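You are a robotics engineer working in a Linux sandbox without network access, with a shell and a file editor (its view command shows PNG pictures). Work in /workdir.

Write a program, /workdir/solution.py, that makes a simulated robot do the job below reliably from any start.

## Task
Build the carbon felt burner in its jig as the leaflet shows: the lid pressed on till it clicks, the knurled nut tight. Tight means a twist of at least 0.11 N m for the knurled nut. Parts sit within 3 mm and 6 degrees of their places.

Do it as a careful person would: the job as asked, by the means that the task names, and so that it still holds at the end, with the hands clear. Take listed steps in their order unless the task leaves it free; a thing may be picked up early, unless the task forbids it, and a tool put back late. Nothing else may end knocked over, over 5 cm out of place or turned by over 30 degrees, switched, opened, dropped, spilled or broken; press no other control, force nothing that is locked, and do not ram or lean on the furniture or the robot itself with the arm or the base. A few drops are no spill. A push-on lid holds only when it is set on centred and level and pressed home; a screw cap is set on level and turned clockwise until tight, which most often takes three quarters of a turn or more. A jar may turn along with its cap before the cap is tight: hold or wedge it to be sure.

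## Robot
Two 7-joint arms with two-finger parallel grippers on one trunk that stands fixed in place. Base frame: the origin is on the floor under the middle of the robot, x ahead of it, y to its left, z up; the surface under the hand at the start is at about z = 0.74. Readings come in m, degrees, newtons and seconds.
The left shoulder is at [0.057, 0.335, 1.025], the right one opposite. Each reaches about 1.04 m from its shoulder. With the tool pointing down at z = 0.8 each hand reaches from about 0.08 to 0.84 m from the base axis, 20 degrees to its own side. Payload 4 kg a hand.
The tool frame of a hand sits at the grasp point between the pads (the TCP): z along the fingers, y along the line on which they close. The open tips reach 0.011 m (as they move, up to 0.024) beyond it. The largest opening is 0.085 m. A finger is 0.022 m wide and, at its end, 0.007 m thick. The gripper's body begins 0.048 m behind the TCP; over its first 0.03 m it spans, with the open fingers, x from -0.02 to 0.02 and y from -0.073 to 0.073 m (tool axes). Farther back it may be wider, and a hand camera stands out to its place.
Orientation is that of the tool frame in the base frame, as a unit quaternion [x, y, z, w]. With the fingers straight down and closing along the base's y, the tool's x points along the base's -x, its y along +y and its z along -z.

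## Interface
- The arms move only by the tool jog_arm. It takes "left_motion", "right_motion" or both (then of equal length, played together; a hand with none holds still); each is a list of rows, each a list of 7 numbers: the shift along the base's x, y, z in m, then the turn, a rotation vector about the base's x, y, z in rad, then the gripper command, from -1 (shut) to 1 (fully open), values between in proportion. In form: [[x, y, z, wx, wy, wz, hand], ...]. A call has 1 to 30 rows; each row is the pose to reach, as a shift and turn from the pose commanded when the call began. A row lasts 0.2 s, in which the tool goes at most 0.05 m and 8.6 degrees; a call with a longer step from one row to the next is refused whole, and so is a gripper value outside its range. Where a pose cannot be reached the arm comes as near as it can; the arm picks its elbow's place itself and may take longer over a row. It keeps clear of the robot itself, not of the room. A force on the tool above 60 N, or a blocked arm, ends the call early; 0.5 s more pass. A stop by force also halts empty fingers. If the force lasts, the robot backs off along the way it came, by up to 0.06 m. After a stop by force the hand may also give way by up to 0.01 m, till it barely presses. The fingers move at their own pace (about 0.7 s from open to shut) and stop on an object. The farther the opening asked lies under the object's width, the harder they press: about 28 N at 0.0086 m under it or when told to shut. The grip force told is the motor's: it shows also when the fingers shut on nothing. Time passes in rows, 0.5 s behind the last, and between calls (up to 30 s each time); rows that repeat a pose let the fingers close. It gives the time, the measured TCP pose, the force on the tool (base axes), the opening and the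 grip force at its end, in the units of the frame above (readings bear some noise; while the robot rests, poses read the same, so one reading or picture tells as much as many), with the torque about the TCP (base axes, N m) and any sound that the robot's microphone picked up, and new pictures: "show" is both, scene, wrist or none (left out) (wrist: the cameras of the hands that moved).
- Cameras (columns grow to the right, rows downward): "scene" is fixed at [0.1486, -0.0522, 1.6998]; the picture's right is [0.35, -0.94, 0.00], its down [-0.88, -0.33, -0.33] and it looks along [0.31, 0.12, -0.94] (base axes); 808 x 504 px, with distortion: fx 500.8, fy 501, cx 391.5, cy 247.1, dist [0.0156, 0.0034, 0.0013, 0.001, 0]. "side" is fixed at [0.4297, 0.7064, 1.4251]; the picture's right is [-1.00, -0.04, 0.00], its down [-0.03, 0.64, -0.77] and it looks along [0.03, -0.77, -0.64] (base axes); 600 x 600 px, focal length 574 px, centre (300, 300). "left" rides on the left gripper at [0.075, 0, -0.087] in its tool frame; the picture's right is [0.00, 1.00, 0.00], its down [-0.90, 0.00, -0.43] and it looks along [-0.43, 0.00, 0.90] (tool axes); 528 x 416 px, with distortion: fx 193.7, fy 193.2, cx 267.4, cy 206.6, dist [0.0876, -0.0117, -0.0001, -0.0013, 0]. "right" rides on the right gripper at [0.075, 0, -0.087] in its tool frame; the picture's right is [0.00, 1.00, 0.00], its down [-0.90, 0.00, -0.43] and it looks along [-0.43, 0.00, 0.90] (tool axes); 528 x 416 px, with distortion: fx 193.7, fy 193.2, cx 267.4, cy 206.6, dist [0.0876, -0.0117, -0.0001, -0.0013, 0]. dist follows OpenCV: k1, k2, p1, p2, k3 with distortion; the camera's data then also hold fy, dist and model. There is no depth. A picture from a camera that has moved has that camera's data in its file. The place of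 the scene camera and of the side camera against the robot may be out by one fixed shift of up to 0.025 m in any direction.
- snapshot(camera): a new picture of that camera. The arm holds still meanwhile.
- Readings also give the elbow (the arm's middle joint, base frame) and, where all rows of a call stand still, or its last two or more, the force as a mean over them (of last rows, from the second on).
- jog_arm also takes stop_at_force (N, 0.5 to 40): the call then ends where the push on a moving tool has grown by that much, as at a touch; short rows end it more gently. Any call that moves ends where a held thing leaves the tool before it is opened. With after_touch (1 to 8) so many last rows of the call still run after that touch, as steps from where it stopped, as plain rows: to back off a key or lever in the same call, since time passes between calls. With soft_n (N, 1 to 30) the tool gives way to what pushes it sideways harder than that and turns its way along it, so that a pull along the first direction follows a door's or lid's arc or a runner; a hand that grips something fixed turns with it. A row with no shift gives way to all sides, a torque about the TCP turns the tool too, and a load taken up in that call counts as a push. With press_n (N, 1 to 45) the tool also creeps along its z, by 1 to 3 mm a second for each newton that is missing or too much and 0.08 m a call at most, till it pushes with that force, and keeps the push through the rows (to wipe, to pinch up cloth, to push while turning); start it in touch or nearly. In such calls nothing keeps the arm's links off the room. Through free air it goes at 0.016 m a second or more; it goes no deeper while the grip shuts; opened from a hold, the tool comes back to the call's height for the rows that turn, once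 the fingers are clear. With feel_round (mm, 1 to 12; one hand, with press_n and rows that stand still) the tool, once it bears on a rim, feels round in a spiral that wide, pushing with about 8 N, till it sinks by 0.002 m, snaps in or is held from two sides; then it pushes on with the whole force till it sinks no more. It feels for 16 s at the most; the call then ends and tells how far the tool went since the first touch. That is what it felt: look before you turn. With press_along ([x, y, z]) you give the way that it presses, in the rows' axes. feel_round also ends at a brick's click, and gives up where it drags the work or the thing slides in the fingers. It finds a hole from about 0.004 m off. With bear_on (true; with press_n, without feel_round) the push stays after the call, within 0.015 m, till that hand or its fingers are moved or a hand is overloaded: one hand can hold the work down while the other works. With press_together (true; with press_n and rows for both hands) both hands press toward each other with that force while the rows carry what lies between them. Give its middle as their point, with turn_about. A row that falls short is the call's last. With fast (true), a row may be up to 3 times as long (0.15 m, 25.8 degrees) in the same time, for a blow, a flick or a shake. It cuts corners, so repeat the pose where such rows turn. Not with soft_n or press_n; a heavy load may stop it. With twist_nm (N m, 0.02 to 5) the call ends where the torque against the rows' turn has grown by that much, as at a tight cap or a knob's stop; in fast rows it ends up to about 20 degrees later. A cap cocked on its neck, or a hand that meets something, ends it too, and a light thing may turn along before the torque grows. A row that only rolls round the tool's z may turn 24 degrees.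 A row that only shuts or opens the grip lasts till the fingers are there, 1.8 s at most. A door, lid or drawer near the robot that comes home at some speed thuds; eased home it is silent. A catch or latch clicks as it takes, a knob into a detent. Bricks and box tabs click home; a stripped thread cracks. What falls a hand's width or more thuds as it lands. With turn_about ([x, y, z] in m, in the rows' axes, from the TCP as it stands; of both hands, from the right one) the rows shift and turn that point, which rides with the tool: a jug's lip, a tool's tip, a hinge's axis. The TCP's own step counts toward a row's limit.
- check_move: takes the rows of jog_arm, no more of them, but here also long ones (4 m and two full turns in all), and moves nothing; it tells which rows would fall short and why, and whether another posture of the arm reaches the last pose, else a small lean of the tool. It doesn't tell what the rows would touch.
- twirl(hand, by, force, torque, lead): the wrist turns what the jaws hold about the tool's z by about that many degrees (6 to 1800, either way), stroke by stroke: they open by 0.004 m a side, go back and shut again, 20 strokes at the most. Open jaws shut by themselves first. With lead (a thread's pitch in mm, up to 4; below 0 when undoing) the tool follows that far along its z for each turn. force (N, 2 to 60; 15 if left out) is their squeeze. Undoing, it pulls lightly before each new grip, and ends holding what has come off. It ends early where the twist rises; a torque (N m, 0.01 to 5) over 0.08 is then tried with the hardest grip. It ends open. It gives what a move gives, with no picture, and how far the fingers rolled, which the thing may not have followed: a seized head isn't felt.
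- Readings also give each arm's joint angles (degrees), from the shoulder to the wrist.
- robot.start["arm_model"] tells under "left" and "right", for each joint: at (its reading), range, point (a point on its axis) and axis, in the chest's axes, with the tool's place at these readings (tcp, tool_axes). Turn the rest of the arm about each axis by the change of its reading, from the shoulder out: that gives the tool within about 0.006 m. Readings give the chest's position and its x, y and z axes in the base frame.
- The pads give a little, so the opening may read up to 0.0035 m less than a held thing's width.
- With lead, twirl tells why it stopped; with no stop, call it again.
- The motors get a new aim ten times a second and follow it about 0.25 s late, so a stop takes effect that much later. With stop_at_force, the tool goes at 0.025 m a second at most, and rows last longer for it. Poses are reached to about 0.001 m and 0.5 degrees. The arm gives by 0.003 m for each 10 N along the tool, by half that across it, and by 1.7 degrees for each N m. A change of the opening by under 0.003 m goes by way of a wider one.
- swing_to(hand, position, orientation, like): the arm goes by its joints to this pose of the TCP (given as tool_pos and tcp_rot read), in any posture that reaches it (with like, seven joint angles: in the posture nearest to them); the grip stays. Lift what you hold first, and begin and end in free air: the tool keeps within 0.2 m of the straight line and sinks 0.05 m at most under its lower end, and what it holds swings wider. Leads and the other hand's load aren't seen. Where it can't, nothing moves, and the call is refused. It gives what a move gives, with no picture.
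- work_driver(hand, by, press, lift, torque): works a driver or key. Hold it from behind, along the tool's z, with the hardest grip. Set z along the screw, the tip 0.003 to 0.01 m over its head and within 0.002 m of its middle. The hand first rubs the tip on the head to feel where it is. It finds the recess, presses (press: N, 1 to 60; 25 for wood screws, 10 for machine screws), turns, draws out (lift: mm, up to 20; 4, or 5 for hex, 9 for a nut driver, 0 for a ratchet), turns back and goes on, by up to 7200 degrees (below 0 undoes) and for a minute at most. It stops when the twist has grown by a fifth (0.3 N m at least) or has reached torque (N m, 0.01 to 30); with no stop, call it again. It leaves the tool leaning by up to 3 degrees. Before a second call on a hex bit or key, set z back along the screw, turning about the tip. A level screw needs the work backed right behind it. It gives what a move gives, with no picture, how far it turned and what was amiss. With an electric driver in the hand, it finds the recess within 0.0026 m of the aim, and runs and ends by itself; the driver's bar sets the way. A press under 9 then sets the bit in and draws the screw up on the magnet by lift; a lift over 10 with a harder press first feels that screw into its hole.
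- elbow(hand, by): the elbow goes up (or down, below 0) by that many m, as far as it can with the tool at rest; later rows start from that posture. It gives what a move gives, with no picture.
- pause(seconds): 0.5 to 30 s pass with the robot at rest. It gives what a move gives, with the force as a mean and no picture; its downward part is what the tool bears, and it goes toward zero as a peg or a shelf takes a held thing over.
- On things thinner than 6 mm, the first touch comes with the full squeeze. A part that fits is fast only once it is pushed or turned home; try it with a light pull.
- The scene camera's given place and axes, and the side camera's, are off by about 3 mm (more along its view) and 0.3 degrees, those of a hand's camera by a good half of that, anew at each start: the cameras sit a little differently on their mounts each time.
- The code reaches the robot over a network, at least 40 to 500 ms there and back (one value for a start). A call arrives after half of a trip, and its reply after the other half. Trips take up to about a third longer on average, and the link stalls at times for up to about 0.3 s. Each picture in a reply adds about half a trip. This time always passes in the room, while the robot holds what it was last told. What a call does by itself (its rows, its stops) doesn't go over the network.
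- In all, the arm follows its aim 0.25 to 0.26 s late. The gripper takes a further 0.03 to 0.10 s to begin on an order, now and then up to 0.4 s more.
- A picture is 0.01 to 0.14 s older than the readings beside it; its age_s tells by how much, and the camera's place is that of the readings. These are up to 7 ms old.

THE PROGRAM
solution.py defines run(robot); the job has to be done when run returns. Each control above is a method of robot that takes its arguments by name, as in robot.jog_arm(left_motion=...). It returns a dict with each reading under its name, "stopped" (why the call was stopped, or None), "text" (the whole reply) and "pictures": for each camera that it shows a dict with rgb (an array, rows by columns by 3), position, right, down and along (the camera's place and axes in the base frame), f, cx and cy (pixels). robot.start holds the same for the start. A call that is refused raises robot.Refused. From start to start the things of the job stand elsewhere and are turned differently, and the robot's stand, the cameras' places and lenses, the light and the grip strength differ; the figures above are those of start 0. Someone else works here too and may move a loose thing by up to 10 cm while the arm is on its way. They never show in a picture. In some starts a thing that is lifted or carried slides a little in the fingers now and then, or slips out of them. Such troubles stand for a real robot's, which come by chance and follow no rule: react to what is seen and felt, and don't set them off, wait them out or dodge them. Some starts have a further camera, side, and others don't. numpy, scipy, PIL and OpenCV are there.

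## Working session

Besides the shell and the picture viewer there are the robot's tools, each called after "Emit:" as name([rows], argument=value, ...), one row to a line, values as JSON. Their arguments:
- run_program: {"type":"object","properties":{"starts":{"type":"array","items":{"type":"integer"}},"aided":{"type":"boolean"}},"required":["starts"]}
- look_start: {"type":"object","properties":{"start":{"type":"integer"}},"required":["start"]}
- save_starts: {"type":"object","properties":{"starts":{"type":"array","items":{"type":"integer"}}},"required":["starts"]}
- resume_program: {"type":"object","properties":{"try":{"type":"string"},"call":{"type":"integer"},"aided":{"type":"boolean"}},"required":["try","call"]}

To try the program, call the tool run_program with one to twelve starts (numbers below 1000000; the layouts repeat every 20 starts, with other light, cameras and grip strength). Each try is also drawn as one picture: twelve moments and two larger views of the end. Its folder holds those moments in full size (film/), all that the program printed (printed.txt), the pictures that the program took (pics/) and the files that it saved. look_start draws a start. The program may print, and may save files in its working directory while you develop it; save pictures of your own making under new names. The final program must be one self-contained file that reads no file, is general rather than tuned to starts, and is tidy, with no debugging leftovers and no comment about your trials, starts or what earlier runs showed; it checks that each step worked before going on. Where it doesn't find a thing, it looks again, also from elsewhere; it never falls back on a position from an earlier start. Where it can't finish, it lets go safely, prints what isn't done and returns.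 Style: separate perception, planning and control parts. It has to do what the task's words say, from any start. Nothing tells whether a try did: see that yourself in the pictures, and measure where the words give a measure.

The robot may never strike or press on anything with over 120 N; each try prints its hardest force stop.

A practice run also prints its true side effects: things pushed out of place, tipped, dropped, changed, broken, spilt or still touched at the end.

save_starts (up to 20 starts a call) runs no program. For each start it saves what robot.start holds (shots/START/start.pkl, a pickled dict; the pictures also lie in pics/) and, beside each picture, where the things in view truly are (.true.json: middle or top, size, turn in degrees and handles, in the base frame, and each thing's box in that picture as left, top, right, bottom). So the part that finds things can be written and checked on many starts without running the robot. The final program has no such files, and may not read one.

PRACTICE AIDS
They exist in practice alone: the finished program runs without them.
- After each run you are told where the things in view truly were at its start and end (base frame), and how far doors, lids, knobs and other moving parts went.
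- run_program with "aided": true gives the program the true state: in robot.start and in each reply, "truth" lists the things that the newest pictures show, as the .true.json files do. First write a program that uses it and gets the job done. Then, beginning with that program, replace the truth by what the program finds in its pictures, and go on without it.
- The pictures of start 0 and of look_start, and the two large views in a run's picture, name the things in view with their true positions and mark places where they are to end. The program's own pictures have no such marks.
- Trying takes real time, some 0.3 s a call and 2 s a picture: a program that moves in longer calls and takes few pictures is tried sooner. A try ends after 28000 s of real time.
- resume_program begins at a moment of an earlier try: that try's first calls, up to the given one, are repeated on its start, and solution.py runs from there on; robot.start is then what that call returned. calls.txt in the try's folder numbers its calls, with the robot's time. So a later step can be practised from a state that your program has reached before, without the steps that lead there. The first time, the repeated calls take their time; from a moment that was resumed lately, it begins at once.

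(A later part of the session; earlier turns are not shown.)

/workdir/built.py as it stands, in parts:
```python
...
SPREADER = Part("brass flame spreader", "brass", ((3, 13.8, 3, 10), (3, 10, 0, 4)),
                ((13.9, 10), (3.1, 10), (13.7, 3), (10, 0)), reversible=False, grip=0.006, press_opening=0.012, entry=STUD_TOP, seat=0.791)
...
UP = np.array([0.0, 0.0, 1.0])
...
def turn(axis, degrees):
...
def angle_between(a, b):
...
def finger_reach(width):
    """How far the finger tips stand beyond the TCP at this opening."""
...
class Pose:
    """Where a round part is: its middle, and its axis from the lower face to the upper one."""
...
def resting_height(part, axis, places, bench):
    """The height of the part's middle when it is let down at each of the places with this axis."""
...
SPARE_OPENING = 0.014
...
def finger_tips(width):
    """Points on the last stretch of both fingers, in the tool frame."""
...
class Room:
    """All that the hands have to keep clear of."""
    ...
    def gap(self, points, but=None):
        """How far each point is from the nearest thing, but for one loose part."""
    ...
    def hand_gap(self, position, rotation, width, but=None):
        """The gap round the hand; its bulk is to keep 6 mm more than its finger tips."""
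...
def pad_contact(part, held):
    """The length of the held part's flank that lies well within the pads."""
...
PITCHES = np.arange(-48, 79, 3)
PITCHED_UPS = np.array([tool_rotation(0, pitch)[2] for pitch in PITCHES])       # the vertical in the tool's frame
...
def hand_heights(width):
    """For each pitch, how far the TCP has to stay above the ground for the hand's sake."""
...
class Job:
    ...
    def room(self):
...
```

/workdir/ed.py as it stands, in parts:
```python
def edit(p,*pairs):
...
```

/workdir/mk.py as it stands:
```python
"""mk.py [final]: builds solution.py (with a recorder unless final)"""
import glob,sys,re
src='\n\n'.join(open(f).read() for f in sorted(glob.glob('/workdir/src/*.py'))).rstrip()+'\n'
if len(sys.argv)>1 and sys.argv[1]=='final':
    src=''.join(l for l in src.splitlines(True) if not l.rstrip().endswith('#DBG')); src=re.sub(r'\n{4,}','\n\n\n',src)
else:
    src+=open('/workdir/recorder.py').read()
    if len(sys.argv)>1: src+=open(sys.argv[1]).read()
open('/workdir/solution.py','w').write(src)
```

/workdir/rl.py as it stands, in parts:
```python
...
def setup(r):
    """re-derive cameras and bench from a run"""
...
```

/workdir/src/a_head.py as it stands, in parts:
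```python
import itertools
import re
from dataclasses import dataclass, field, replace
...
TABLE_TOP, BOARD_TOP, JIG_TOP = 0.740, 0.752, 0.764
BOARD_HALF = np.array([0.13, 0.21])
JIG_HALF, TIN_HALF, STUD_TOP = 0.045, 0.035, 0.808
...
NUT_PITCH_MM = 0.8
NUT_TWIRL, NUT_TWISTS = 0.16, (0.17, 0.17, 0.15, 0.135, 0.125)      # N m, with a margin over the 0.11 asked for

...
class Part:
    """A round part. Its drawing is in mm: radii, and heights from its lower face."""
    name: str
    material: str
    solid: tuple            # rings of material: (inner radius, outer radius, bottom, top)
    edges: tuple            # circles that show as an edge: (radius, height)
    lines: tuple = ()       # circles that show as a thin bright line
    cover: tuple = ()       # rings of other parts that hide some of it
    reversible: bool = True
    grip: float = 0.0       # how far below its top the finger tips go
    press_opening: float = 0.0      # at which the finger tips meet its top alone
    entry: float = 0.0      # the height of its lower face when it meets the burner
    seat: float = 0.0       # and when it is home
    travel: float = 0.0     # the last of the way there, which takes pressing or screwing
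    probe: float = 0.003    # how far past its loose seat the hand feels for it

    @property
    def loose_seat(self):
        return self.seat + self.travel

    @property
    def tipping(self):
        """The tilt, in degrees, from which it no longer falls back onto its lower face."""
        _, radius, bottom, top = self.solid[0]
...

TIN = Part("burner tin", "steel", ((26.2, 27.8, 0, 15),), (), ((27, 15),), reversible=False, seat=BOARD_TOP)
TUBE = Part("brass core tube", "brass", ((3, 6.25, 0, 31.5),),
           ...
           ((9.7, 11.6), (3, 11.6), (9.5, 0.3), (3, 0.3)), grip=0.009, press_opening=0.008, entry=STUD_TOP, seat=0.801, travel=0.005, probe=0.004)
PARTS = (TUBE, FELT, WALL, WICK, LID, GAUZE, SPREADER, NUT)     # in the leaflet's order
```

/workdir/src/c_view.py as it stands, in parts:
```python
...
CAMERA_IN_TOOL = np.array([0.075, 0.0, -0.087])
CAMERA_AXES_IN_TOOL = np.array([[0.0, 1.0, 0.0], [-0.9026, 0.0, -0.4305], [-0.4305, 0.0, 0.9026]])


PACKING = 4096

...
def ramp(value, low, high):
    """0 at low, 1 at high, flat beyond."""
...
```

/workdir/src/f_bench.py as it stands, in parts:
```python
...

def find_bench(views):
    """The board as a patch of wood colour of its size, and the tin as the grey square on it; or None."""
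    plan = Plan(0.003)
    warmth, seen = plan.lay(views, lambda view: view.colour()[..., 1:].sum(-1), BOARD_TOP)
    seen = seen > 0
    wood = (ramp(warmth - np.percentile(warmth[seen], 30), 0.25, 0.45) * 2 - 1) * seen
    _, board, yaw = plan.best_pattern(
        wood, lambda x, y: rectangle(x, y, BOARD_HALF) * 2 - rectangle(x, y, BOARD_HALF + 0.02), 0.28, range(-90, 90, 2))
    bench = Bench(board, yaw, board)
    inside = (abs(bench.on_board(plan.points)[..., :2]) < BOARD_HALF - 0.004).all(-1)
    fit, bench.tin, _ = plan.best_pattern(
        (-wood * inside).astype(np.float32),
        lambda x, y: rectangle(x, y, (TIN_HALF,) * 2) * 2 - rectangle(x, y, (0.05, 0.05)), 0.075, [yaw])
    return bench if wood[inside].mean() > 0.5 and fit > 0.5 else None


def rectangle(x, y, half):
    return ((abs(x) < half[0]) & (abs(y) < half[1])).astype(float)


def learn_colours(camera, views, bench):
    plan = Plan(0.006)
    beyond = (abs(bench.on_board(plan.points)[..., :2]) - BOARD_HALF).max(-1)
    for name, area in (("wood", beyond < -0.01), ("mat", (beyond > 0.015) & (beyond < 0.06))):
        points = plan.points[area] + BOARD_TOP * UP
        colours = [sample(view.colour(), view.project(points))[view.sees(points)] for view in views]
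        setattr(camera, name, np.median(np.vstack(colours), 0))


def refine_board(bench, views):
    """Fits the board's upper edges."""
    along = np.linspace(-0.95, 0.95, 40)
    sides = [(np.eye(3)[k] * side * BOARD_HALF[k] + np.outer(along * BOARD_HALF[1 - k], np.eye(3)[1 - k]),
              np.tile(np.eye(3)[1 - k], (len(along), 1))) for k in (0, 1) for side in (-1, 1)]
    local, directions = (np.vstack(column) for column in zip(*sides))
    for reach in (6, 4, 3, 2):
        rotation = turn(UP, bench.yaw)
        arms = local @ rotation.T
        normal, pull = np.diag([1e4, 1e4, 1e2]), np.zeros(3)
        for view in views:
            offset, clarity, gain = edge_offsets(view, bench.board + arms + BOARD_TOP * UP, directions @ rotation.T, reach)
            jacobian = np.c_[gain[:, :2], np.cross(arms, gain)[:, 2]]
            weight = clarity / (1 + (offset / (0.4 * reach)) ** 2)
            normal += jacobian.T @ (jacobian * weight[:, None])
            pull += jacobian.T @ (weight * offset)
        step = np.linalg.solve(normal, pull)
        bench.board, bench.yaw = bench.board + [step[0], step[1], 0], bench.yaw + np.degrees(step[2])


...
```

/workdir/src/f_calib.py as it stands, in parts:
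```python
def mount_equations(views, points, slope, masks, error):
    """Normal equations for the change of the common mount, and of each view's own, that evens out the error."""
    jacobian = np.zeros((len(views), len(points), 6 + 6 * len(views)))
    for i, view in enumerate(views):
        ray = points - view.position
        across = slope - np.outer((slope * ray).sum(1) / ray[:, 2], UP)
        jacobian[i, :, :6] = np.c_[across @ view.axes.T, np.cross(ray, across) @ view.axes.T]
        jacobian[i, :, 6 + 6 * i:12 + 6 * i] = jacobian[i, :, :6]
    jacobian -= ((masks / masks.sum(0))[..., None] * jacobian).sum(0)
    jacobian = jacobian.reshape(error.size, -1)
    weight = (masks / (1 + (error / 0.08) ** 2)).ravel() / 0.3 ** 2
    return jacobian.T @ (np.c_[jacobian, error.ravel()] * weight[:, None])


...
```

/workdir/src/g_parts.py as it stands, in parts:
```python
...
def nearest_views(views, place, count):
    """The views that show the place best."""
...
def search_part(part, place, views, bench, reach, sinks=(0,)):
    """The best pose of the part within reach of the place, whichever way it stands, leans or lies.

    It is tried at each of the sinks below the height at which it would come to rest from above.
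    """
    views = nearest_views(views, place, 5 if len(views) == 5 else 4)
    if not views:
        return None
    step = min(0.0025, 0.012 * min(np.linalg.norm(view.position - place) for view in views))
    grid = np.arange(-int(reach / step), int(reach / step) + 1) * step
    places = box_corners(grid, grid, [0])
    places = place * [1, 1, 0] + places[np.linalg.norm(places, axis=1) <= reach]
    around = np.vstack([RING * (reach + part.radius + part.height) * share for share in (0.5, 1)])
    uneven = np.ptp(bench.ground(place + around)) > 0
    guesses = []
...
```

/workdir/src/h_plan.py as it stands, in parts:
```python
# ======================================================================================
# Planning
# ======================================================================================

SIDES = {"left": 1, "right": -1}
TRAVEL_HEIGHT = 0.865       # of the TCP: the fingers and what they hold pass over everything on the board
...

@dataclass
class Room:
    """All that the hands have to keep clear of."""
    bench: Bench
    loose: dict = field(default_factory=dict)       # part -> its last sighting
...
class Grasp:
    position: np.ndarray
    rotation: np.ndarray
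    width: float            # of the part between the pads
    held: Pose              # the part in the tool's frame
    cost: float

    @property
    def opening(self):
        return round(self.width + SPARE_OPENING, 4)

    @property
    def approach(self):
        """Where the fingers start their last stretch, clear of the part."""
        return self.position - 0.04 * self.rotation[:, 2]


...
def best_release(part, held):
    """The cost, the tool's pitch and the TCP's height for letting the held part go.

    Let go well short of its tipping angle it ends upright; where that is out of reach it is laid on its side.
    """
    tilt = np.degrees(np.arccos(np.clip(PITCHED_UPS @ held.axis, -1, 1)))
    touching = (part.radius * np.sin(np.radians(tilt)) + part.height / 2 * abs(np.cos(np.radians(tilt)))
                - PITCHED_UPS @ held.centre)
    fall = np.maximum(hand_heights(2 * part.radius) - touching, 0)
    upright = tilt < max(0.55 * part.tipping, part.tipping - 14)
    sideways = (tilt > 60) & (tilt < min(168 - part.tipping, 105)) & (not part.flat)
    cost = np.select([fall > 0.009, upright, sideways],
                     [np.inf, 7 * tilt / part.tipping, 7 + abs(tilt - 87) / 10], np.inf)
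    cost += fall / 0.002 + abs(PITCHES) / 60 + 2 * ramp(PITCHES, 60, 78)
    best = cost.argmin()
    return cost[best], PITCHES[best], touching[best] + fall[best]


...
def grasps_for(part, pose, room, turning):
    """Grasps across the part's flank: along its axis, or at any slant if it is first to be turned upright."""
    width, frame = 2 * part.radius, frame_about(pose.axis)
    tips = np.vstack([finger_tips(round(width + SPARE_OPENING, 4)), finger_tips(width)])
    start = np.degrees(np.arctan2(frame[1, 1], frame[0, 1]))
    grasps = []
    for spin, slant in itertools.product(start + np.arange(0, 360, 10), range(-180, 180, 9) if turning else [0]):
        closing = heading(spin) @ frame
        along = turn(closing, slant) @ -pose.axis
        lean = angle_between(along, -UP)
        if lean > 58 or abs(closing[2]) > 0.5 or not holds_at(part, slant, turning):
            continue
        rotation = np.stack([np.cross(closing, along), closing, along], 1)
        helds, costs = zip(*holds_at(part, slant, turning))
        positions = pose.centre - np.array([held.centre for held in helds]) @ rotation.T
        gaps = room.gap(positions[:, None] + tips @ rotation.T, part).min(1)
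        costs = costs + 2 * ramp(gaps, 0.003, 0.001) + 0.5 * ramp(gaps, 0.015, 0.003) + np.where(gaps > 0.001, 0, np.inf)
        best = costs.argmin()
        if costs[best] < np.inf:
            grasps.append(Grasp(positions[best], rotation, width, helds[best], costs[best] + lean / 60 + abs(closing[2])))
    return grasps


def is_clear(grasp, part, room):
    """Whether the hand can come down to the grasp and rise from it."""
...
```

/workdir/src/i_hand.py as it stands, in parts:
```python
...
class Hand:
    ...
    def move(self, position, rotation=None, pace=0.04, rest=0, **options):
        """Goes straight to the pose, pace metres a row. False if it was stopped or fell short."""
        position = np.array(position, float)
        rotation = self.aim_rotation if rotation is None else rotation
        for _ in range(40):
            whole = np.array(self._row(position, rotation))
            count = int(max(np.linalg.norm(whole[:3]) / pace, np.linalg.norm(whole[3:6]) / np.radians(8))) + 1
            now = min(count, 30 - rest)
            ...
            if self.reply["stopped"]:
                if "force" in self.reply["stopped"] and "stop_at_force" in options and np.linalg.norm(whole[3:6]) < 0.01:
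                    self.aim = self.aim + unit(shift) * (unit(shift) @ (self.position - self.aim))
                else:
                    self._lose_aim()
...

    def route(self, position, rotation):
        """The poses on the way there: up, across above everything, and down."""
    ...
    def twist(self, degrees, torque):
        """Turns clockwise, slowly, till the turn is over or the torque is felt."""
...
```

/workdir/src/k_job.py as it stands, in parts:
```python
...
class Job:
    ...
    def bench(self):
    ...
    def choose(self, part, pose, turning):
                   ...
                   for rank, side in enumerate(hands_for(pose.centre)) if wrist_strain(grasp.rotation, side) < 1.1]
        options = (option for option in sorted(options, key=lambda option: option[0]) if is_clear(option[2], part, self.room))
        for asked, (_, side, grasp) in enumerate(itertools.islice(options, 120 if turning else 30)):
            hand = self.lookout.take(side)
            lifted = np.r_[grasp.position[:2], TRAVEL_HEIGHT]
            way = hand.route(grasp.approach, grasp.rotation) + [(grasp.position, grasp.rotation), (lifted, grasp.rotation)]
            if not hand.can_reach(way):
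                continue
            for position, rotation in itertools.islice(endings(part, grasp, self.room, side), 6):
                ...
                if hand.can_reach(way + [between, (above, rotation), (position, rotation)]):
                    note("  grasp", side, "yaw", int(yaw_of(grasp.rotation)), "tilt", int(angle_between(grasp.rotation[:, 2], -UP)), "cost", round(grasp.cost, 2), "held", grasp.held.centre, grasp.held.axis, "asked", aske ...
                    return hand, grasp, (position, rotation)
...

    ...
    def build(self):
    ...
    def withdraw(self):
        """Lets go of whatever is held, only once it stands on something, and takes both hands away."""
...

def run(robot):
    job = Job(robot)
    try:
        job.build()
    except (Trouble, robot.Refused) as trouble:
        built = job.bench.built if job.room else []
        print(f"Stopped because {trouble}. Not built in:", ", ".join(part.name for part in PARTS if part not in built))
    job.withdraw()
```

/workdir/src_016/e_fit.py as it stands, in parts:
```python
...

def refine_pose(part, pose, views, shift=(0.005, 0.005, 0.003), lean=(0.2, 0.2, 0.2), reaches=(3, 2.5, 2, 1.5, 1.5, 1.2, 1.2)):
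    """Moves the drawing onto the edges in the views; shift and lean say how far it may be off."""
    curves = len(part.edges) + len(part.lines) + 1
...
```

```bash
cd /workdir; cat rl.py; cat dev.py; cat > t10.py <<'E'
from rl import *
import built
C,cam,b=setup('runs/020_start86'); room=Room(b)
p=SPREADER
print('tipping',p.tipping, 'hand heights', np.round(hand_heights(2*p.radius)[-8:]*1e3,1), PITCHES[-8:])
pose=Pose(np.array([0.45,0.17,resting_height(p,-UP,np.array([[0.45,0.17,0]]),b)[0]]),-UP)
width=2*p.radius
tips = np.vstack([finger_tips(round(width + SPARE_OPENING, 4)), finger_tips(width)])
for slant in (126,129,132,135,138):
    closing=np.array([0,1.,0]); along=turn(closing,slant)@-pose.axis
    rot=np.stack([np.cross(closing,along),closing,along],1)
    for sgn in (1,-1):
        along=turn(closing,sgn*slant)@-pose.axis
        rot=np.stack([np.cross(closing,along),closing,along],1)
        res=[]
        for across in np.arange(-0.012,0.0121,0.0005):
            for depth in np.arange(-0.009,0.0121,0.0005):
                held=Pose(np.array([across,0,finger_reach(width)-depth]),turn([0,1,0],-sgn*slant)@-UP)
                c=pad_contact(p,held)
                if c<0.0008: continue
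                pos=pose.centre-rot@held.centre
                if room.gap(pos+tips@rot.T,p).min()<0.001: continue
                tilt = np.degrees(np.arccos(np.clip(PITCHED_UPS @ held.axis, -1, 1)))
                touching = (p.radius * np.sin(np.radians(tilt)) + p.height / 2 * abs(np.cos(np.radians(tilt))) - PITCHED_UPS @ held.centre)
                fall = np.maximum(hand_heights(width) - touching, 0)
                ok=tilt<p.tipping-14
                if ok.any(): res.append((round(c*1e3,1),round(fall[ok].min()*1e3,1),PITCHES[ok][fall[ok].argmin()],round(across*1e3,1),round(depth*1e3,1), round(room.hand_gap(pos,rot,width+0.014,p)*1e3,1)))
        print(slant,sgn,int(angle_between(along,-UP)),sorted(res)[-2:])
E
OMP_NUM_THREADS=1 python3 t10.py
```

```text
from dev import *
def calls(r):
    f=open(r+'/calls.pkl','rb'); out=[]
    while True:
        try: x=pickle.load(f)
        except EOFError: return out
        if isinstance(x,list): return x
        out.append(x)
def cams(r):
    import re
    out={}
    for l in open(r+'/notes.txt'):
        m=re.match(r'\s*\d+ (left|right) offset \[(.*?)\] mount \[(.*?)\]',l)
        if m: out[m.group(1)]=np.array(m.group(2).split(),float)/1e3
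    return out
def snaps(C): return [i for i,c in enumerate(C) if c[0]=='snapshot']
def tr(c,name):
    for t in c[2].get('truth') or []:
        if t['name']==name: return t
def width(C,i,s):
    while s+'_width' not in C[i][2]: i-=1
    return C[i][2][s+'_width']
def setup(r):
    """re-derive cameras and bench from a run"""
    f=r+'/setup.pkl'
    C=calls(r)
    if os.path.exists(f):
        cam,bench=pickle.load(open(f,'rb')); bench.built=[]; return C,cam,bench
    off=cams(r); cam={s:Camera(offset=off[s]) for s in off}; S=snaps(C); bench=None; allv=[]
    for s in ('left','right'):
        idx=[i for i in S if C[i][1]['camera']==s][:10]
        V=lambda i:View(C[i][2]['pictures'][s],cam[s],width(C,i,s))
        bench=bench or find_bench([V(idx[0])])
        cam[s].mount=calibrate_mount([V(i) for i in idx[1:6]],bench)
        own=[V(i) for i in idx]; learn_colours(cam[s],own,bench); allv+=own
    refine_board(bench,allv); bench.leaflet=find_leaflet(allv)
    idx=[i for i in S if C[i][1]['camera']=='right'][10:12]
    bench.tin=measure_tin(bench,[View(C[i][2]['pictures']['right'],cam['right'],width(C,i,'right')) for i in idx])
    pickle.dump((cam,bench),open(f,'wb')); return C,cam,bench
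def view(C,cam,i):
    s=C[i][1]['camera']; return View(C[i][2]['pictures'][s],cam[s],width(C,i,s))
import glob,pickle,sys,time,os
src='\n\n'.join(open(f).read() for f in sorted(glob.glob('/workdir/src/*.py')))
open('/workdir/built.py','w').write(src.rstrip()+'\n')
from built import *
from sheet import sheet
np.set_printoptions(precision=2,suppress=True,linewidth=200)
def load(r): return pickle.load(open(r+'/log.pkl','rb'))
def mk(l,cam): return View(l['pic'],cam,l['read'][l['side']+'_width'])
def truth(L):
    T={}
    for l in L:
        for t in l['truth'] or []: T.setdefault(t['name'],t)
    return T
R8=sorted(glob.glob('/workdir/runs/008_*')); R7=sorted(glob.glob('/workdir/runs/007_*'))
def crop(v,part,pose,size=150,draw=True,zoom=1.):
    uv=v.project(pose.centre); h=(max(part.radius*2,part.height)*0.92/np.linalg.norm(v.position-pose.centre)*193+3)*zoom; sc=size/2/h
    im=cv2.warpAffine(v.rgb,np.array([[sc,0,size/2-uv[0]*sc],[0,sc,size/2-uv[1]*sc]]),(size,size),flags=cv2.INTER_CUBIC)
    im=((im/255.)**.75*255).astype(np.uint8)
    if draw:
        o=outline(part,pose,v)
        for p,b,s in zip((v.project(o.points)-uv)*sc+size/2,o.bright,v.sees(o.points)):
            x,y=np.round(p).astype(int)
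            if s and 0<=x<size-1 and 0<=y<size-1: im[y:y+2,x:x+2]=(255,0,255) if b else (0,255,0)
    return im
def tof(l,name):
    for t in l['truth'] or []:
        if t['name']==name: return t
tipping 75.7685416843574 hand heights [23.8 23.  22.2 21.3 20.4 22.3 26.9 31.5] [57 60 63 66 69 72 75 78]
126 1 54 [(np.float64(2.6), np.float64(6.1), np.int64(66), np.float64(8.5), np.float64(3.0), np.float64(-6.4)), (np.float64(2.8), np.float64(5.4), np.int64(66), np.float64(8.0), np.float64(2.5), np.float64(-6.5))]
126 -1 54 []
129 1 51 [(np.float64(2.7), np.float64(6.3), np.int64(69), np.float64(8.5), np.float64(3.0), np.float64(0.7)), (np.float64(2.8), np.float64(5.7), np.int64(69), np.float64(8.0), np.float64(2.5), np.float64(0.6))]
129 -1 51 []
132 1 48 [(np.float64(2.7), np.float64(9.5), np.int64(72), np.float64(8.5), np.float64(3.0), np.float64(2.1)), (np.float64(2.8), np.float64(8.8), np.int64(72), np.float64(8.0), np.float64(2.5), np.float64(2.1))]
132 -1 48 []
135 1 45 [(np.float64(2.7), np.float64(15.1), np.int64(75), np.float64(8.5), np.float64(2.5), np.float64(2.5)), (np.float64(2.7), np.float64(15.2), np.int64(75), np.float64(8.5), np.float64(3.0), np.float64(2.2))]
135 -1 45 []
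138 1 42 [(np.float64(2.7), np.float64(20.9), np.int64(78), np.float64(8.5), np.float64(2.5), np.float64(2.6)), (np.float64(2.8), np.float64(21.0), np.int64(78), np.float64(8.5), np.float64(3.0), np.float64(2.2))]
138 -1 42 []
```

```bash
cd /workdir; cp -r src src_021; cat > e1.py <<'E'
from ed import edit
edit('a_head.py',
 ('import itertools\n','''"""Builds the carbon felt burner in its jig, in the leaflet's order.

Perception  The hands' cameras are calibrated over the jig. Board, tin, leaflet and parts are found by
            fitting their drawings to pictures from several sides.
Planning    Grasps and free spots are chosen so that the whole hand keeps clear of all that was seen.
Control     Each part is seen from near by, stood upright if need be, lowered onto the burner by feel and
            checked by touch. The lid is pressed till it clicks, and the nut is turned till it bears the twist.
"""

import itertools
'''),
 (('NUT_TWIRL, NUT_TWISTS','\n\n\n@dataclass'),'''NUT_TWIRL = 0.16                                # N m, at which running the nut down ends
NUT_TWISTS = (0.17, 0.17, 0.15, 0.135, 0.125)   # N m to be borne, grip by grip: all over the 0.11 asked for'''),
 (('    solid: tuple ','\n    @property\n    def loose_seat'),'''    solid: tuple                # rings of material: (inner radius, outer radius, bottom, top)
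    edges: tuple                # circles that show as an edge: (radius, height)
    lines: tuple = ()           # circles that show as a thin bright line
    cover: tuple = ()           # rings of other parts that hide some of it
    reversible: bool = True     # whether both of its ends look alike
    grip: float = 0.0           # how far below its top the finger tips go
    press_opening: float = 0.0  # at which the finger tips meet its top alone
    entry: float = 0.0          # the height of its lower face when it meets the burner
    seat: float = 0.0           # and when it is home
    travel: float = 0.0         # the last of the way there, which takes pressing or screwing
    probe: float = 0.003        # how far past its loose seat the hand feels for it
'''),
 (('TIN = Part(','PARTS = (TUBE'),'''TIN = Part("burner tin", "steel", solid=((26.2, 27.8, 0, 15),),
           edges=(), lines=((27, 15),), reversible=False, seat=BOARD_TOP)
TUBE = Part("brass core tube", "brass", solid=((3, 6.25, 0, 31.5),),
            edges=((6.3, 31), (2.9, 31), (5.9, 0.3), (2.9, 0.3)),
            grip=0.012, press_opening=0.008, entry=STUD_TOP, seat=0.756)
FELT = Part("carbon felt coil", "black", solid=((7.1, 15.5, 0, 24),),
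            edges=((15.4, 23.2), (7.1, 23.5), (15.2, 0.4), (7.5, 0.2)),
            grip=0.009, press_opening=0.018, entry=0.7875, seat=0.756)
WALL = Part("drilled inner wall", "steel", solid=((16.3, 18, 0, 24),),
            edges=((17.9, 0.2), (16.3, 0.2), (17.9, 23.8), (16.3, 23.8)), lines=((17, 23.6), (17, 0.4)),
            grip=0.009, press_opening=0.031, entry=0.780, seat=0.756)
WICK = Part("white wick ring", "white", solid=((18.5, 25.2, 0, 22),),
            edges=((25.3, 21.3), (18.6, 21.3), (25, 0.3), (19.3, 0)),
            grip=0.008, press_opening=0.042, entry=0.780, seat=0.756)
LID = Part("brown burner lid", "brown", solid=((28.5, 30, 0, 21), (19, 30, 18.5, 21)),
           edges=((29.9, 20.3), (29.8, 0)), lines=((19.2, 20.3),), reversible=False,
           grip=0.011, press_opening=0.042, entry=0.768, seat=0.761, travel=0.004, probe=0.0005)
GAUZE = Part("gauze cover", "steel", solid=((19.8, 21.4, 0, 9), (3, 21.4, 6, 9)),
             edges=((6.8, 9), (2.7, 9), (21.4, 0)), lines=((20.6, 9),), reversible=False,
             grip=0.006, press_opening=0.028, entry=0.803, seat=0.782)
SPREADER = Part("brass flame spreader", "brass", solid=((3, 13.8, 3, 10), (3, 10, 0, 4)),
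                edges=((13.9, 10), (3.1, 10), (13.7, 3), (10, 0)), reversible=False,
                grip=0.006, press_opening=0.012, entry=STUD_TOP, seat=0.791)
NUT = Part("knurled nut", "steel", solid=((3, 9.6, 0, 12),),
           edges=((9.7, 11.6), (3, 11.6), (9.5, 0.3), (3, 0.3)),
           grip=0.009, press_opening=0.008, entry=STUD_TOP, seat=0.801, travel=0.005, probe=0.004)
'''))
edit('c_view.py',('0.0, 0.9026]])\n\n\nPACKING = 4096','0.0, 0.9026]])\nPACKING = 4096'))
edit('e_fit.py',
 ('''def refine_pose(part, pose, views, shift=(0.005, 0.005, 0.003), lean=(0.2, 0.2, 0.2), reaches=(3, 2.5, 2, 1.5, 1.5, 1.2, 1.2)):''',
  '''def refine_pose(part, pose, views, shift=(0.005, 0.005, 0.003), lean=(0.2, 0.2, 0.2),
                reaches=(3, 2.5, 2, 1.5, 1.5, 1.2, 1.2)):'''))
edit('f_bench.py',
 ('''        wood, lambda x, y: rectangle(x, y, BOARD_HALF) * 2 - rectangle(x, y, BOARD_HALF + 0.02), 0.28, range(-90, 90, 2))''',
  '''        wood, lambda x, y: rectangle(x, y, BOARD_HALF) * 2 - rectangle(x, y, BOARD_HALF + 0.02),
        0.28, range(-90, 90, 2))'''),
 ('''        arms = local @ rotation.T
''','''        arms, tangents = local @ rotation.T, directions @ rotation.T
'''),
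 ('BOARD_TOP * UP, directions @ rotation.T, reach)','BOARD_TOP * UP, tangents, reach)'),
 ('''def rectangle(x, y, half):
    return ((abs(x) < half[0]) & (abs(y) < half[1])).astype(float)


''',''),
 ('''def find_bench(views):''','''def rectangle(x, y, half):
    return ((abs(x) < half[0]) & (abs(y) < half[1])).astype(float)


def find_bench(views):'''),
 ('''def learn_colours(camera, views, bench):
''','''def learn_colours(camera, views, bench):
    """Notes how the board and the mat round it look to this camera."""
'''))
edit('f_calib.py',('def mount_equations(','''# ======================================================================================
# Perception: calibrating a hand's camera
# ======================================================================================

def mount_equations('''))
edit('g_parts.py',
 ('''    views = nearest_views(views, place, 5 if len(views) == 5 else 4)
''','''    views = nearest_views(views, place, len(views) if len(views) <= 5 else 4)
'''))
edit('h_plan.py',
 ('''    grasps = []
    for spin, slant in itertools.product(start + np.arange(0, 360, 10), range(-180, 180, 9) if turning else [0]):
''','''    slants = range(-180, 180, 6 if part.flat else 9) if turning else [0]
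    grasps = []
    for spin, slant in itertools.product(start + np.arange(0, 360, 10), slants):
'''),
 ('''        costs = costs + 2 * ramp(gaps, 0.003, 0.001) + 0.5 * ramp(gaps, 0.015, 0.003) + np.where(gaps > 0.001, 0, np.inf)
        best = costs.argmin()
        if costs[best] < np.inf:
            grasps.append(Grasp(positions[best], rotation, width, helds[best], costs[best] + lean / 60 + abs(closing[2])))
''','''        costs = costs + 2 * ramp(gaps, 0.003, 0.001) + 0.5 * ramp(gaps, 0.015, 0.003) + lean / 60 + abs(closing[2])
        best = np.where(gaps > 0.001, costs, np.inf).argmin()
        if gaps[best] > 0.001:
            grasps.append(Grasp(positions[best], rotation, width, helds[best], costs[best]))
'''),
 ('fall > 0.009, upright','fall > 0.010, upright'))
edit('i_hand.py',
 ('''                if "force" in self.reply["stopped"] and "stop_at_force" in options and np.linalg.norm(whole[3:6]) < 0.01:
''','''                touched = "stop_at_force" in options and "force" in self.reply["stopped"]
                if touched and np.linalg.norm(whole[3:6]) < 0.01:
'''))
edit('k_job.py',
 ('''        options = (option for option in sorted(options, key=lambda option: option[0]) if is_clear(option[2], part, self.room))
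        for asked, (_, side, grasp) in enumerate(itertools.islice(options, 120 if turning else 30)):
''','''        options.sort(key=lambda option: option[0])
        clear = ((side, grasp) for _, side, grasp in options if is_clear(grasp, part, self.room))
        for side, grasp in itertools.islice(clear, 120 if turning else 30):
'''),
 ('''            way = hand.route(grasp.approach, grasp.rotation) + [(grasp.position, grasp.rotation), (lifted, grasp.rotation)]
''','''            way = hand.route(grasp.approach, grasp.rotation)
            way += [(grasp.position, grasp.rotation), (lifted, grasp.rotation)]
'''),
 (', "asked", asked,',','),
 (('def run(robot):',None),'''def run(robot):
    job = Job(robot)
    try:
        job.build()
    except (Trouble, robot.Refused) as trouble:
        built = job.bench.built if job.room else []
        print(f"Stopped: {trouble}. Not built in:", ", ".join(part.name for part in PARTS if part not in built))
    finally:
        job.withdraw()
'''))
E
python3 e1.py && OMP_NUM_THREADS=1 python3 t8.py; cat x_flip.py; python3 mk.py final; awk 'length>120' solution.py; grep -n 'note(\|DBG' solution.py; wc solution.py
```

```text
rner lid tilt 180 n=33 cost 8.8 lean 54 contact 9.2 release pitch -39 tilt 87 ends 12
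rner lid tilt 90 n=53 cost 1.5 lean 45 contact 9.8 release pitch -45 tilt 0 ends 12
rner lid tilt 140 n=51 cost 4.8 lean 50 contact 13.3 release pitch 60 tilt 29 ends 12
ze cover tilt 180 n=13 cost 12.1 lean 47 contact 2.7 release pitch 69 tilt 63 ends 12
ze cover tilt 90 n=54 cost 2.9 lean 17 contact 8.3 release pitch 60 tilt 12 ends 12
ze cover tilt 140 n=52 cost 5.3 lean 43 contact 9.0 release pitch 60 tilt 36 ends 12
spreader tilt 180 n=13 cost 18.2 lean 48 contact 2.1 release pitch 72 tilt 59 ends 12
spreader tilt 90 n=54 cost 3.8 lean 24 contact 6.0 release pitch 60 tilt 5 ends 12
spreader tilt 140 n=52 cost 7.1 lean 55 contact 6.7 release pitch -42 tilt 41 ends 12
rled nut tilt 180 n=24 cost 12.4 lean 54 contact 5.2 release pitch -24 tilt 102 ends 12
rled nut tilt 90 n=57 cost 4.2 lean 8 contact 8.8 release pitch 60 tilt 21 ends 12
rled nut tilt 140 n=57 cost 8.3 lean 4 contact 9.1 release pitch 48 tilt 87 ends 12
ore tube tilt 90 n=36 cost 5.5 lean 54 contact 2.6 release pitch -36 tilt 0 ends 12
ore tube tilt 140 n=52 cost 7.9 lean 50 contact 10.0 release pitch -3 tilt 87 ends 12
ick ring tilt 90 n=55 cost 1.5 lean 45 contact 10.2 release pitch 45 tilt 0 ends 12
ick ring tilt 140 n=50 cost 5.0 lean 50 contact 13.5 release pitch 60 tilt 29 ends 12
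elt coil tilt 90 n=55 cost 1.8 lean 36 contact 9.9 release pitch 54 tilt 0 ends 12
elt coil tilt 140 n=51 cost 5.9 lean 50 contact 11.6 release pitch 60 tilt 29 ends 12
ner wall tilt 90 n=55 cost 1.7 lean 36 contact 9.9 release pitch 54 tilt 0 ends 12
ner wall tilt 140 n=52 cost 5.6 lean 50 contact 11.6 release pitch 60 tilt 29 ends 12

def _run(robot):
    job = Job(robot); job.lookout.get_ready(); note('READY')
    def truth(part):
        for h in job.hands.values():
            if not h.parked: h.look(); return [(t['centre'], t['tilt']) for t in h.reply.get('truth') or [] if t['name'] == part.name]
    for part in (GAUZE, SPREADER, LID):
        # tips it over by hand: grips it at a slant, turns it and lets it fall
        for attempt in range(2):
            pose = job.lookout.locate(part)
            if pose.tilt > 170: break
            plan = job.choose(part, Pose(pose.centre, -pose.axis), True)
            if plan is None: note('no plan'); break
            hand, grasp, end = plan
            if job.pick(hand, Pose(pose.centre, -pose.axis), grasp):
                hand.move(hand.aim + 0.02 * UP, pace=0.006); job.set_down(hand, part, grasp, *end)
            note('TIPPED', part.name, truth(part))
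            if part is LID and attempt == 0:
                pose = job.lookout.locate(part); job.stand_up(part, Pose(pose.centre, -pose.axis)); note('TIPPED', part.name, truth(part)); break
        for attempt in range(4):
            pose = job.lookout.locate(part)
            note('SEEN', part.name, pose.tilt)
            if pose.tilt < 1: break
            job.stand_up(part, pose); note('STOOD', part.name, truth(part))
    job.withdraw()
 1791 10481 88708 solution.py
```

```bash
cd /workdir; python3 mk.py; python3 -c "import ast;ast.parse(open('solution.py').read())"
```

```text
(no output)
```

Emit:
run_program(starts=[100,101,106,109,110,118,119,104], aided=true)

```text
start 100: the program ran to its end; ended at 1139 s after 518 calls; force stops 0; side effects: none; picture: runs/022_start100/film.png
truly, at the start (base frame, m): brass core tube middle [0.488, 0.154, 0.768], turned 41.0 degrees; carbon felt coil middle [0.326, 0.175, 0.764], turned 50.0 degrees; drilled inner wall middle [0.44, 0.116, 0.764], turned 150.0 degrees; white wick ring middle [0.543, 0.227, 0.758], turned -2.0 degrees; gauze cover middle [0.347, -0.107, 0.756], turned -115.0 degrees; brass flame spreader middle [0.586, 0.044, 0.749], turned -20.0 degrees; brown burner lid middle [0.593, -0.023, 0.758], turned -10.0 degrees; knurled nut middle [0.585, -0.125, 0.75], turned 106.0 degrees; burner tin middle [0.475, 0.0, 0.78], turned -90.0 degrees; felt burner project board middle [0.445, 0.0, 0.752], turned -90.0 degrees; felt burner leaflet middle [0.793, 0.076, 0.873], turned -105.0 degrees; red lead middle [0.584, 0.46, 0.743]; red plug middle [0.702, 0.43, 0.746], turned -90.0 degrees; red plug middle [0.702, 0.49, 0.746], turned -90.0 degrees
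truly, at the end (base frame, m): brass core tube middle [0.475, 0.0, 0.772], turned 39.0 degrees; carbon felt coil middle [0.475, 0.001, 0.768], turned 47.0 degrees; drilled inner wall middle [0.475, 0.001, 0.768], turned 148.0 degrees; white wick ring middle [0.475, 0.001, 0.767], turned -94.0 degrees; gauze cover middle [0.475, 0.0, 0.787], turned -116.0 degrees; brass flame spreader middle [0.475, 0.0, 0.796], turned -19.0 degrees; brown burner lid middle [0.475, 0.0, 0.771], turned -10.0 degrees; knurled nut middle [0.475, 0.0, 0.807], turned 95.0 degrees; red lead middle [0.584, 0.46, 0.743]
cpu 131 MB 279 515   BUILT knurled nut [0.4746 0.0002 0.    ] 1132.0

start 101: the program ran to its end; ended at 991 s after 510 calls; force stops 0; side effects: none; picture: runs/022_start101/film.png
truly, at the start (base frame, m): brass core tube middle [0.39, -0.065, 0.768], turned -31.0 degrees; carbon felt coil middle [0.604, 0.18, 0.752], turned 104.0 degrees; drilled inner wall middle [0.345, 0.054, 0.752], turned 86.0 degrees; white wick ring middle [0.637, 0.037, 0.759], turned 103.0 degrees; gauze cover middle [0.458, 0.168, 0.753], turned -41.0 degrees; brass flame spreader middle [0.588, -0.133, 0.757], turned -40.0 degrees; brown burner lid middle [0.41, -0.134, 0.762], turned -157.0 degrees; knurled nut middle [0.641, -0.066, 0.75], turned 98.0 degrees; burner tin middle [0.525, -0.05, 0.78], turned -90.0 degrees; felt burner project board middle [0.495, -0.05, 0.752], turned -90.0 degrees; red lead middle [0.634, 0.41, 0.743]; red plug middle [0.752, 0.38, 0.746], turned -90.0 degrees; felt burner leaflet middle [0.834, -0.047, 0.873], turned -82.0 degrees
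truly, at the end (base frame, m): brass core tube middle [0.526, -0.05, 0.772], turned -35.0 degrees; carbon felt coil middle [0.526, -0.05, 0.768], turned 103.0 degrees; drilled inner wall middle [0.526, -0.05, 0.768], turned 77.0 degrees; white wick ring middle [0.525, -0.05, 0.767], turned 100.0 degrees; gauze cover middle [0.525, -0.05, 0.787], turned -135.0 degrees; brass flame spreader middle [0.526, -0.05, 0.796], turned -37.0 degrees; brown burner lid middle [0.525, -0.05, 0.771], turned -158.0 degrees; knurled nut middle [0.525, -0.05, 0.807], turned -127.0 degrees; red lead middle [0.634, 0.41, 0.743]
cpu 96 MB 293 507   BUILT knurled nut [ 0.5253 -0.0501  0.    ] 984.7

start 106: the program ran to its end; ended at 824 s after 398 calls; force stops 0; side effects: none; picture: runs/022_start106/film.png
truly, at the start (base frame, m): brass core tube middle [0.341, 0.072, 0.756], turned 69.0 degrees; carbon felt coil middle [0.447, 0.316, 0.752], turned -175.0 degrees; drilled inner wall middle [0.47, 0.136, 0.764], turned -145.0 degrees; white wick ring middle [0.399, 0.053, 0.763], turned -56.0 degrees; gauze cover middle [0.521, -0.252, 0.744], turned -79.0 degrees; brass flame spreader middle [0.65, -0.144, 0.745], turned -62.0 degrees; brown burner lid middle [0.497, 0.208, 0.762], turned 8.0 degrees; knurled nut middle [0.502, -0.017, 0.758], turned 140.0 degrees; burner tin middle [0.525, 0.05, 0.78], turned -90.0 degrees; felt burner project board middle [0.495, 0.05, 0.752], turned -90.0 degrees; felt burner leaflet middle [0.806, -0.008, 0.873], turned -85.0 degrees; red lead middle [0.634, 0.51, 0.743]
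truly, at the end (base frame, m): brass core tube middle [0.525, 0.05, 0.772], turned -128.0 degrees; carbon felt coil middle [0.525, 0.051, 0.768], turned -129.0 degrees; drilled inner wall middle [0.525, 0.051, 0.768], turned 156.0 degrees; white wick ring middle [0.525, 0.05, 0.767], turned -57.0 degrees; gauze cover middle [0.525, 0.05, 0.787], turned -80.0 degrees; brass flame spreader middle [0.525, 0.05, 0.796], turned -63.0 degrees; brown burner lid middle [0.525, 0.05, 0.771], turned 8.0 degrees; knurled nut middle [0.525, 0.05, 0.807], turned -171.0 degrees; red lead middle [0.634, 0.51, 0.743]
cpu 54 MB 297 395   BUILT knurled nut [0.525  0.0501 0.    ] 816.3

start 109: the program ran to its end; ended at 888 s after 470 calls; force stops 0; side effects: none; picture: runs/022_start109/film.png
truly, at the start (base frame, m): brass core tube middle [0.544, -0.111, 0.746], turned -90.0 degrees; carbon felt coil middle [0.407, -0.138, 0.764], turned -173.0 degrees; drilled inner wall middle [0.243, -0.052, 0.752], turned -97.0 degrees; white wick ring middle [0.515, -0.213, 0.763], turned 24.0 degrees; gauze cover middle [0.433, -0.353, 0.744], turned -53.0 degrees; brass flame spreader middle [0.522, -0.033, 0.757], turned -32.0 degrees; brown burner lid middle [0.459, 0.139, 0.762], turned 179.0 degrees; knurled nut middle [0.293, 0.059, 0.758], turned 60.0 degrees; burner tin middle [0.425, -0.05, 0.78], turned -90.0 degrees; felt burner leaflet middle [0.687, -0.111, 0.873], turned -90.0 degrees; felt burner project board middle [0.395, -0.05, 0.752], turned -90.0 degrees; red plug middle [0.652, 0.38, 0.746], turned -90.0 degrees; red lead middle [0.534, 0.41, 0.743]; cork sanding block middle [0.715, -0.62, 0.756], turned -67.0 degrees; tin of stove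 black middle [0.81, -0.525, 0.755], turned -71.0 degrees; red plug middle [0.652, 0.44, 0.746], turned -90.0 degrees
truly, at the end (base frame, m): brass core tube middle [0.425, -0.05, 0.772], turned -40.0 degrees; carbon felt coil middle [0.426, -0.05, 0.768], turned -124.0 degrees; drilled inner wall middle [0.426, -0.049, 0.768], turned -98.0 degrees; white wick ring middle [0.425, -0.049, 0.767], turned 43.0 degrees; gauze cover middle [0.425, -0.05, 0.787], turned -55.0 degrees; brass flame spreader middle [0.425, -0.05, 0.796], turned -33.0 degrees; brown burner lid middle [0.425, -0.05, 0.771], turned 179.0 degrees; knurled nut middle [0.425, -0.05, 0.807], turned 39.0 degrees; red lead middle [0.534, 0.41, 0.743]; grey lead middle [0.534, 0.55, 0.742]; red plug middle [0.652, 0.38, 0.746], turned -90.0 degrees; red plug middle [0.652, 0.44, 0.746], turned -90.0 degrees
cpu 75 MB 293 467   BUILT knurled nut [ 0.4253 -0.05    0.    ] 879.7

start 110: the program ran to its end; ended at 1009 s after 498 calls; force stops 0; side effects: none; picture: runs/022_start110/film.png
truly, at the start (base frame, m): brass core tube middle [0.506, -0.051, 0.768], turned -75.0 degrees; carbon felt coil middle [0.481, 0.017, 0.764], turned 12.0 degrees; drilled inner wall middle [0.537, 0.199, 0.764], turned 16.0 degrees; white wick ring middle [0.516, 0.096, 0.763], turned 31.0 degrees; gauze cover middle [0.522, -0.152, 0.756], turned -158.0 degrees; brass flame spreader middle [0.491, -0.265, 0.745], turned -82.0 degrees; brown burner lid middle [0.401, -0.034, 0.759], turned 44.0 degrees; knurled nut middle [0.702, -0.197, 0.746], turned -63.0 degrees; burner tin middle [0.575, 0.0, 0.78], turned -90.0 degrees; felt burner project board middle [0.545, 0.0,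 0.752], turned -90.0 degrees; red lead middle [0.684, 0.46, 0.743]
truly, at the end (base frame, m): brass core tube middle [0.575, 0.001, 0.772], turned -75.0 degrees; carbon felt coil middle [0.574, 0.001, 0.768], turned 12.0 degrees; drilled inner wall middle [0.575, 0.001, 0.768], turned 15.0 degrees; white wick ring middle [0.575, 0.001, 0.767], turned 20.0 degrees; gauze cover middle [0.575, 0.0, 0.787], turned -160.0 degrees; brass flame spreader middle [0.575, 0.001, 0.796], turned -83.0 degrees; brown burner lid middle [0.575, 0.0, 0.771], turned 42.0 degrees; knurled nut middle [0.575, 0.0, 0.807], turned -14.0 degrees
cpu 65 MB 304 495   BUILT knurled nut [0.575  0.0005 0.    ] 1001.2

start 118: the program ran to its end; ended at 753 s after 376 calls; force stops 0; side effects: none; picture: runs/022_start118/film.png
truly, at the start (base frame, m): brass core tube middle [0.501, 0.006, 0.768], turned 18.0 degrees; carbon felt coil middle [0.467, 0.3, 0.752], turned 148.0 degrees; drilled inner wall middle [0.378, 0.177, 0.764], turned -86.0 degrees; white wick ring middle [0.292, 0.189, 0.763], turned -166.0 degrees; gauze cover middle [0.271, 0.068, 0.756], turned -145.0 degrees; brass flame spreader middle [0.393, -0.037, 0.757], turned -156.0 degrees; brown burner lid middle [0.453, -0.137, 0.762], turned 121.0 degrees; knurled nut middle [0.57, 0.13, 0.746], turned 177.0 degrees; burner tin middle [0.425, 0.05, 0.78], turned -90.0 degrees; felt burner project board middle [0.395, 0.05, 0.752], turned -90.0 degrees; felt burner leaflet middle [0.742, -0.014, 0.873], turned -90.0 degrees; red lead middle [0.534, 0.51, 0.743]; red plug middle [0.652, 0.48, 0.746], turned -90.0 degrees
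truly, at the end (base frame, m): brass core tube middle [0.425, 0.05, 0.772], turned 18.0 degrees; carbon felt coil middle [0.425, 0.05, 0.768], turned 97.0 degrees; drilled inner wall middle [0.425, 0.051, 0.768], turned -87.0 degrees; white wick ring middle [0.425, 0.05, 0.767], turned -168.0 degrees; gauze cover middle [0.426, 0.05, 0.787], turned -146.0 degrees; brass flame spreader middle [0.425, 0.05, 0.796], turned -156.0 degrees; brown burner lid middle [0.425, 0.05, 0.771], turned 119.0 degrees; knurled nut middle [0.425, 0.05, 0.807], turned 155.0 degrees; red lead middle [0.534, 0.51, 0.743]; red plug middle [0.652, 0.48, 0.746], turned -90.0 degrees
cpu 48 MB 281 373   BUILT knurled nut [0.4251 0.0498 0.    ] 744.8

start 119: the program ran to its end; ended at 777 s after 405 calls; force stops 0; side effects: none; picture: runs/022_start119/film.png
truly, at the start (base frame, m): brass core tube middle [0.312, 0.085, 0.768], turned -161.0 degrees; carbon felt coil middle [0.38, -0.021, 0.764], turned 73.0 degrees; drilled inner wall middle [0.491, 0.186, 0.764], turned -88.0 degrees; white wick ring middle [0.501, 0.256, 0.763], turned -133.0 degrees; gauze cover middle [0.451, -0.219, 0.744], turned -175.0 degrees; brass flame spreader middle [0.354, -0.199, 0.745], turned -16.0 degrees; brown burner lid middle [0.506, -0.083, 0.762], turned -152.0 degrees; knurled nut middle [0.492, 0.055, 0.758], turned -70.0 degrees; burner tin middle [0.425, 0.05, 0.78], turned -90.0 degrees; felt burner leaflet middle [0.673, 0.141, 0.873], turned -93.0 degrees; felt burner project board middle [0.395, 0.05, 0.752], turned -90.0 degrees; cork sanding block middle [0.715, -0.52, 0.756], turned -67.0 degrees
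truly, at the end (base frame, m): brass core tube middle [0.425, 0.05, 0.772], turned -82.0 degrees; carbon felt coil middle [0.426, 0.05, 0.768], turned 164.0 degrees; drilled inner wall middle [0.426, 0.05, 0.768], turned -127.0 degrees; white wick ring middle [0.425, 0.05, 0.767], turned -130.0 degrees; gauze cover middle [0.425, 0.05, 0.787], turned -174.0 degrees; brass flame spreader middle [0.425, 0.05, 0.796], turned -17.0 degrees; brown burner lid middle [0.425, 0.05, 0.771], turned -152.0 degrees; knurled nut middle [0.425, 0.05, 0.807], turned -94.0 degrees; red lead middle [0.534, 0.51, 0.743]; red plug middle [0.652, 0.48, 0.746], turned -90.0 degrees
cpu 51 MB 293 402   BUILT knurled nut [0.4247 0.0502 0.    ] 768.6

start 104: the program ran to its end; ended at 861 s after 443 calls; force stops 0; side effects: none; picture: runs/022_start104/film.png
truly, at the start (base frame, m): brass core tube middle [0.555, -0.216, 0.768], turned -9.0 degrees; carbon felt coil middle [0.561, 0.101, 0.764], turned -137.0 degrees; drilled inner wall middle [0.336, -0.174, 0.752], turned -98.0 degrees; white wick ring middle [0.474, 0.133, 0.757], turned -161.0 degrees; gauze cover middle [0.482, -0.333, 0.744], turned 117.0 degrees; brass flame spreader middle [0.449, -0.145, 0.757], turned -76.0 degrees; brown burner lid middle [0.645, 0.048, 0.758], turned -36.0 degrees; knurled nut middle [0.675, -0.209, 0.746], turned 40.0 degrees; burner tin middle [0.525, -0.1, 0.78], turned -90.0 degrees; felt burner project board middle [0.495, -0.1, 0.752], turned -90.0 degrees; felt burner leaflet middle [0.835, -0.181, 0.873], turned -80.0 degrees; red lead middle [0.634, 0.36, 0.743]
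truly, at the end (base frame, m): brass core tube middle [0.525, -0.1, 0.772], turned -10.0 degrees; carbon felt coil middle [0.524, -0.099, 0.768], turned -137.0 degrees; drilled inner wall middle [0.524, -0.099, 0.768], turned -98.0 degrees; white wick ring middle [0.525, -0.099, 0.767], turned 108.0 degrees; gauze cover middle [0.525, -0.099, 0.787], turned -164.0 degrees; brass flame spreader middle [0.525, -0.099, 0.796], turned -74.0 degrees; brown burner lid middle [0.525, -0.1, 0.771], turned -34.0 degrees; knurled nut middle [0.525, -0.1, 0.807], turned 17.0 degrees; red lead middle [0.634, 0.36, 0.743]; grey lead middle [0.634, 0.5, 0.742]
cpu 69 MB 285 440   BUILT knurled nut [ 0.5248 -0.0999  0.    ] 855.1
```

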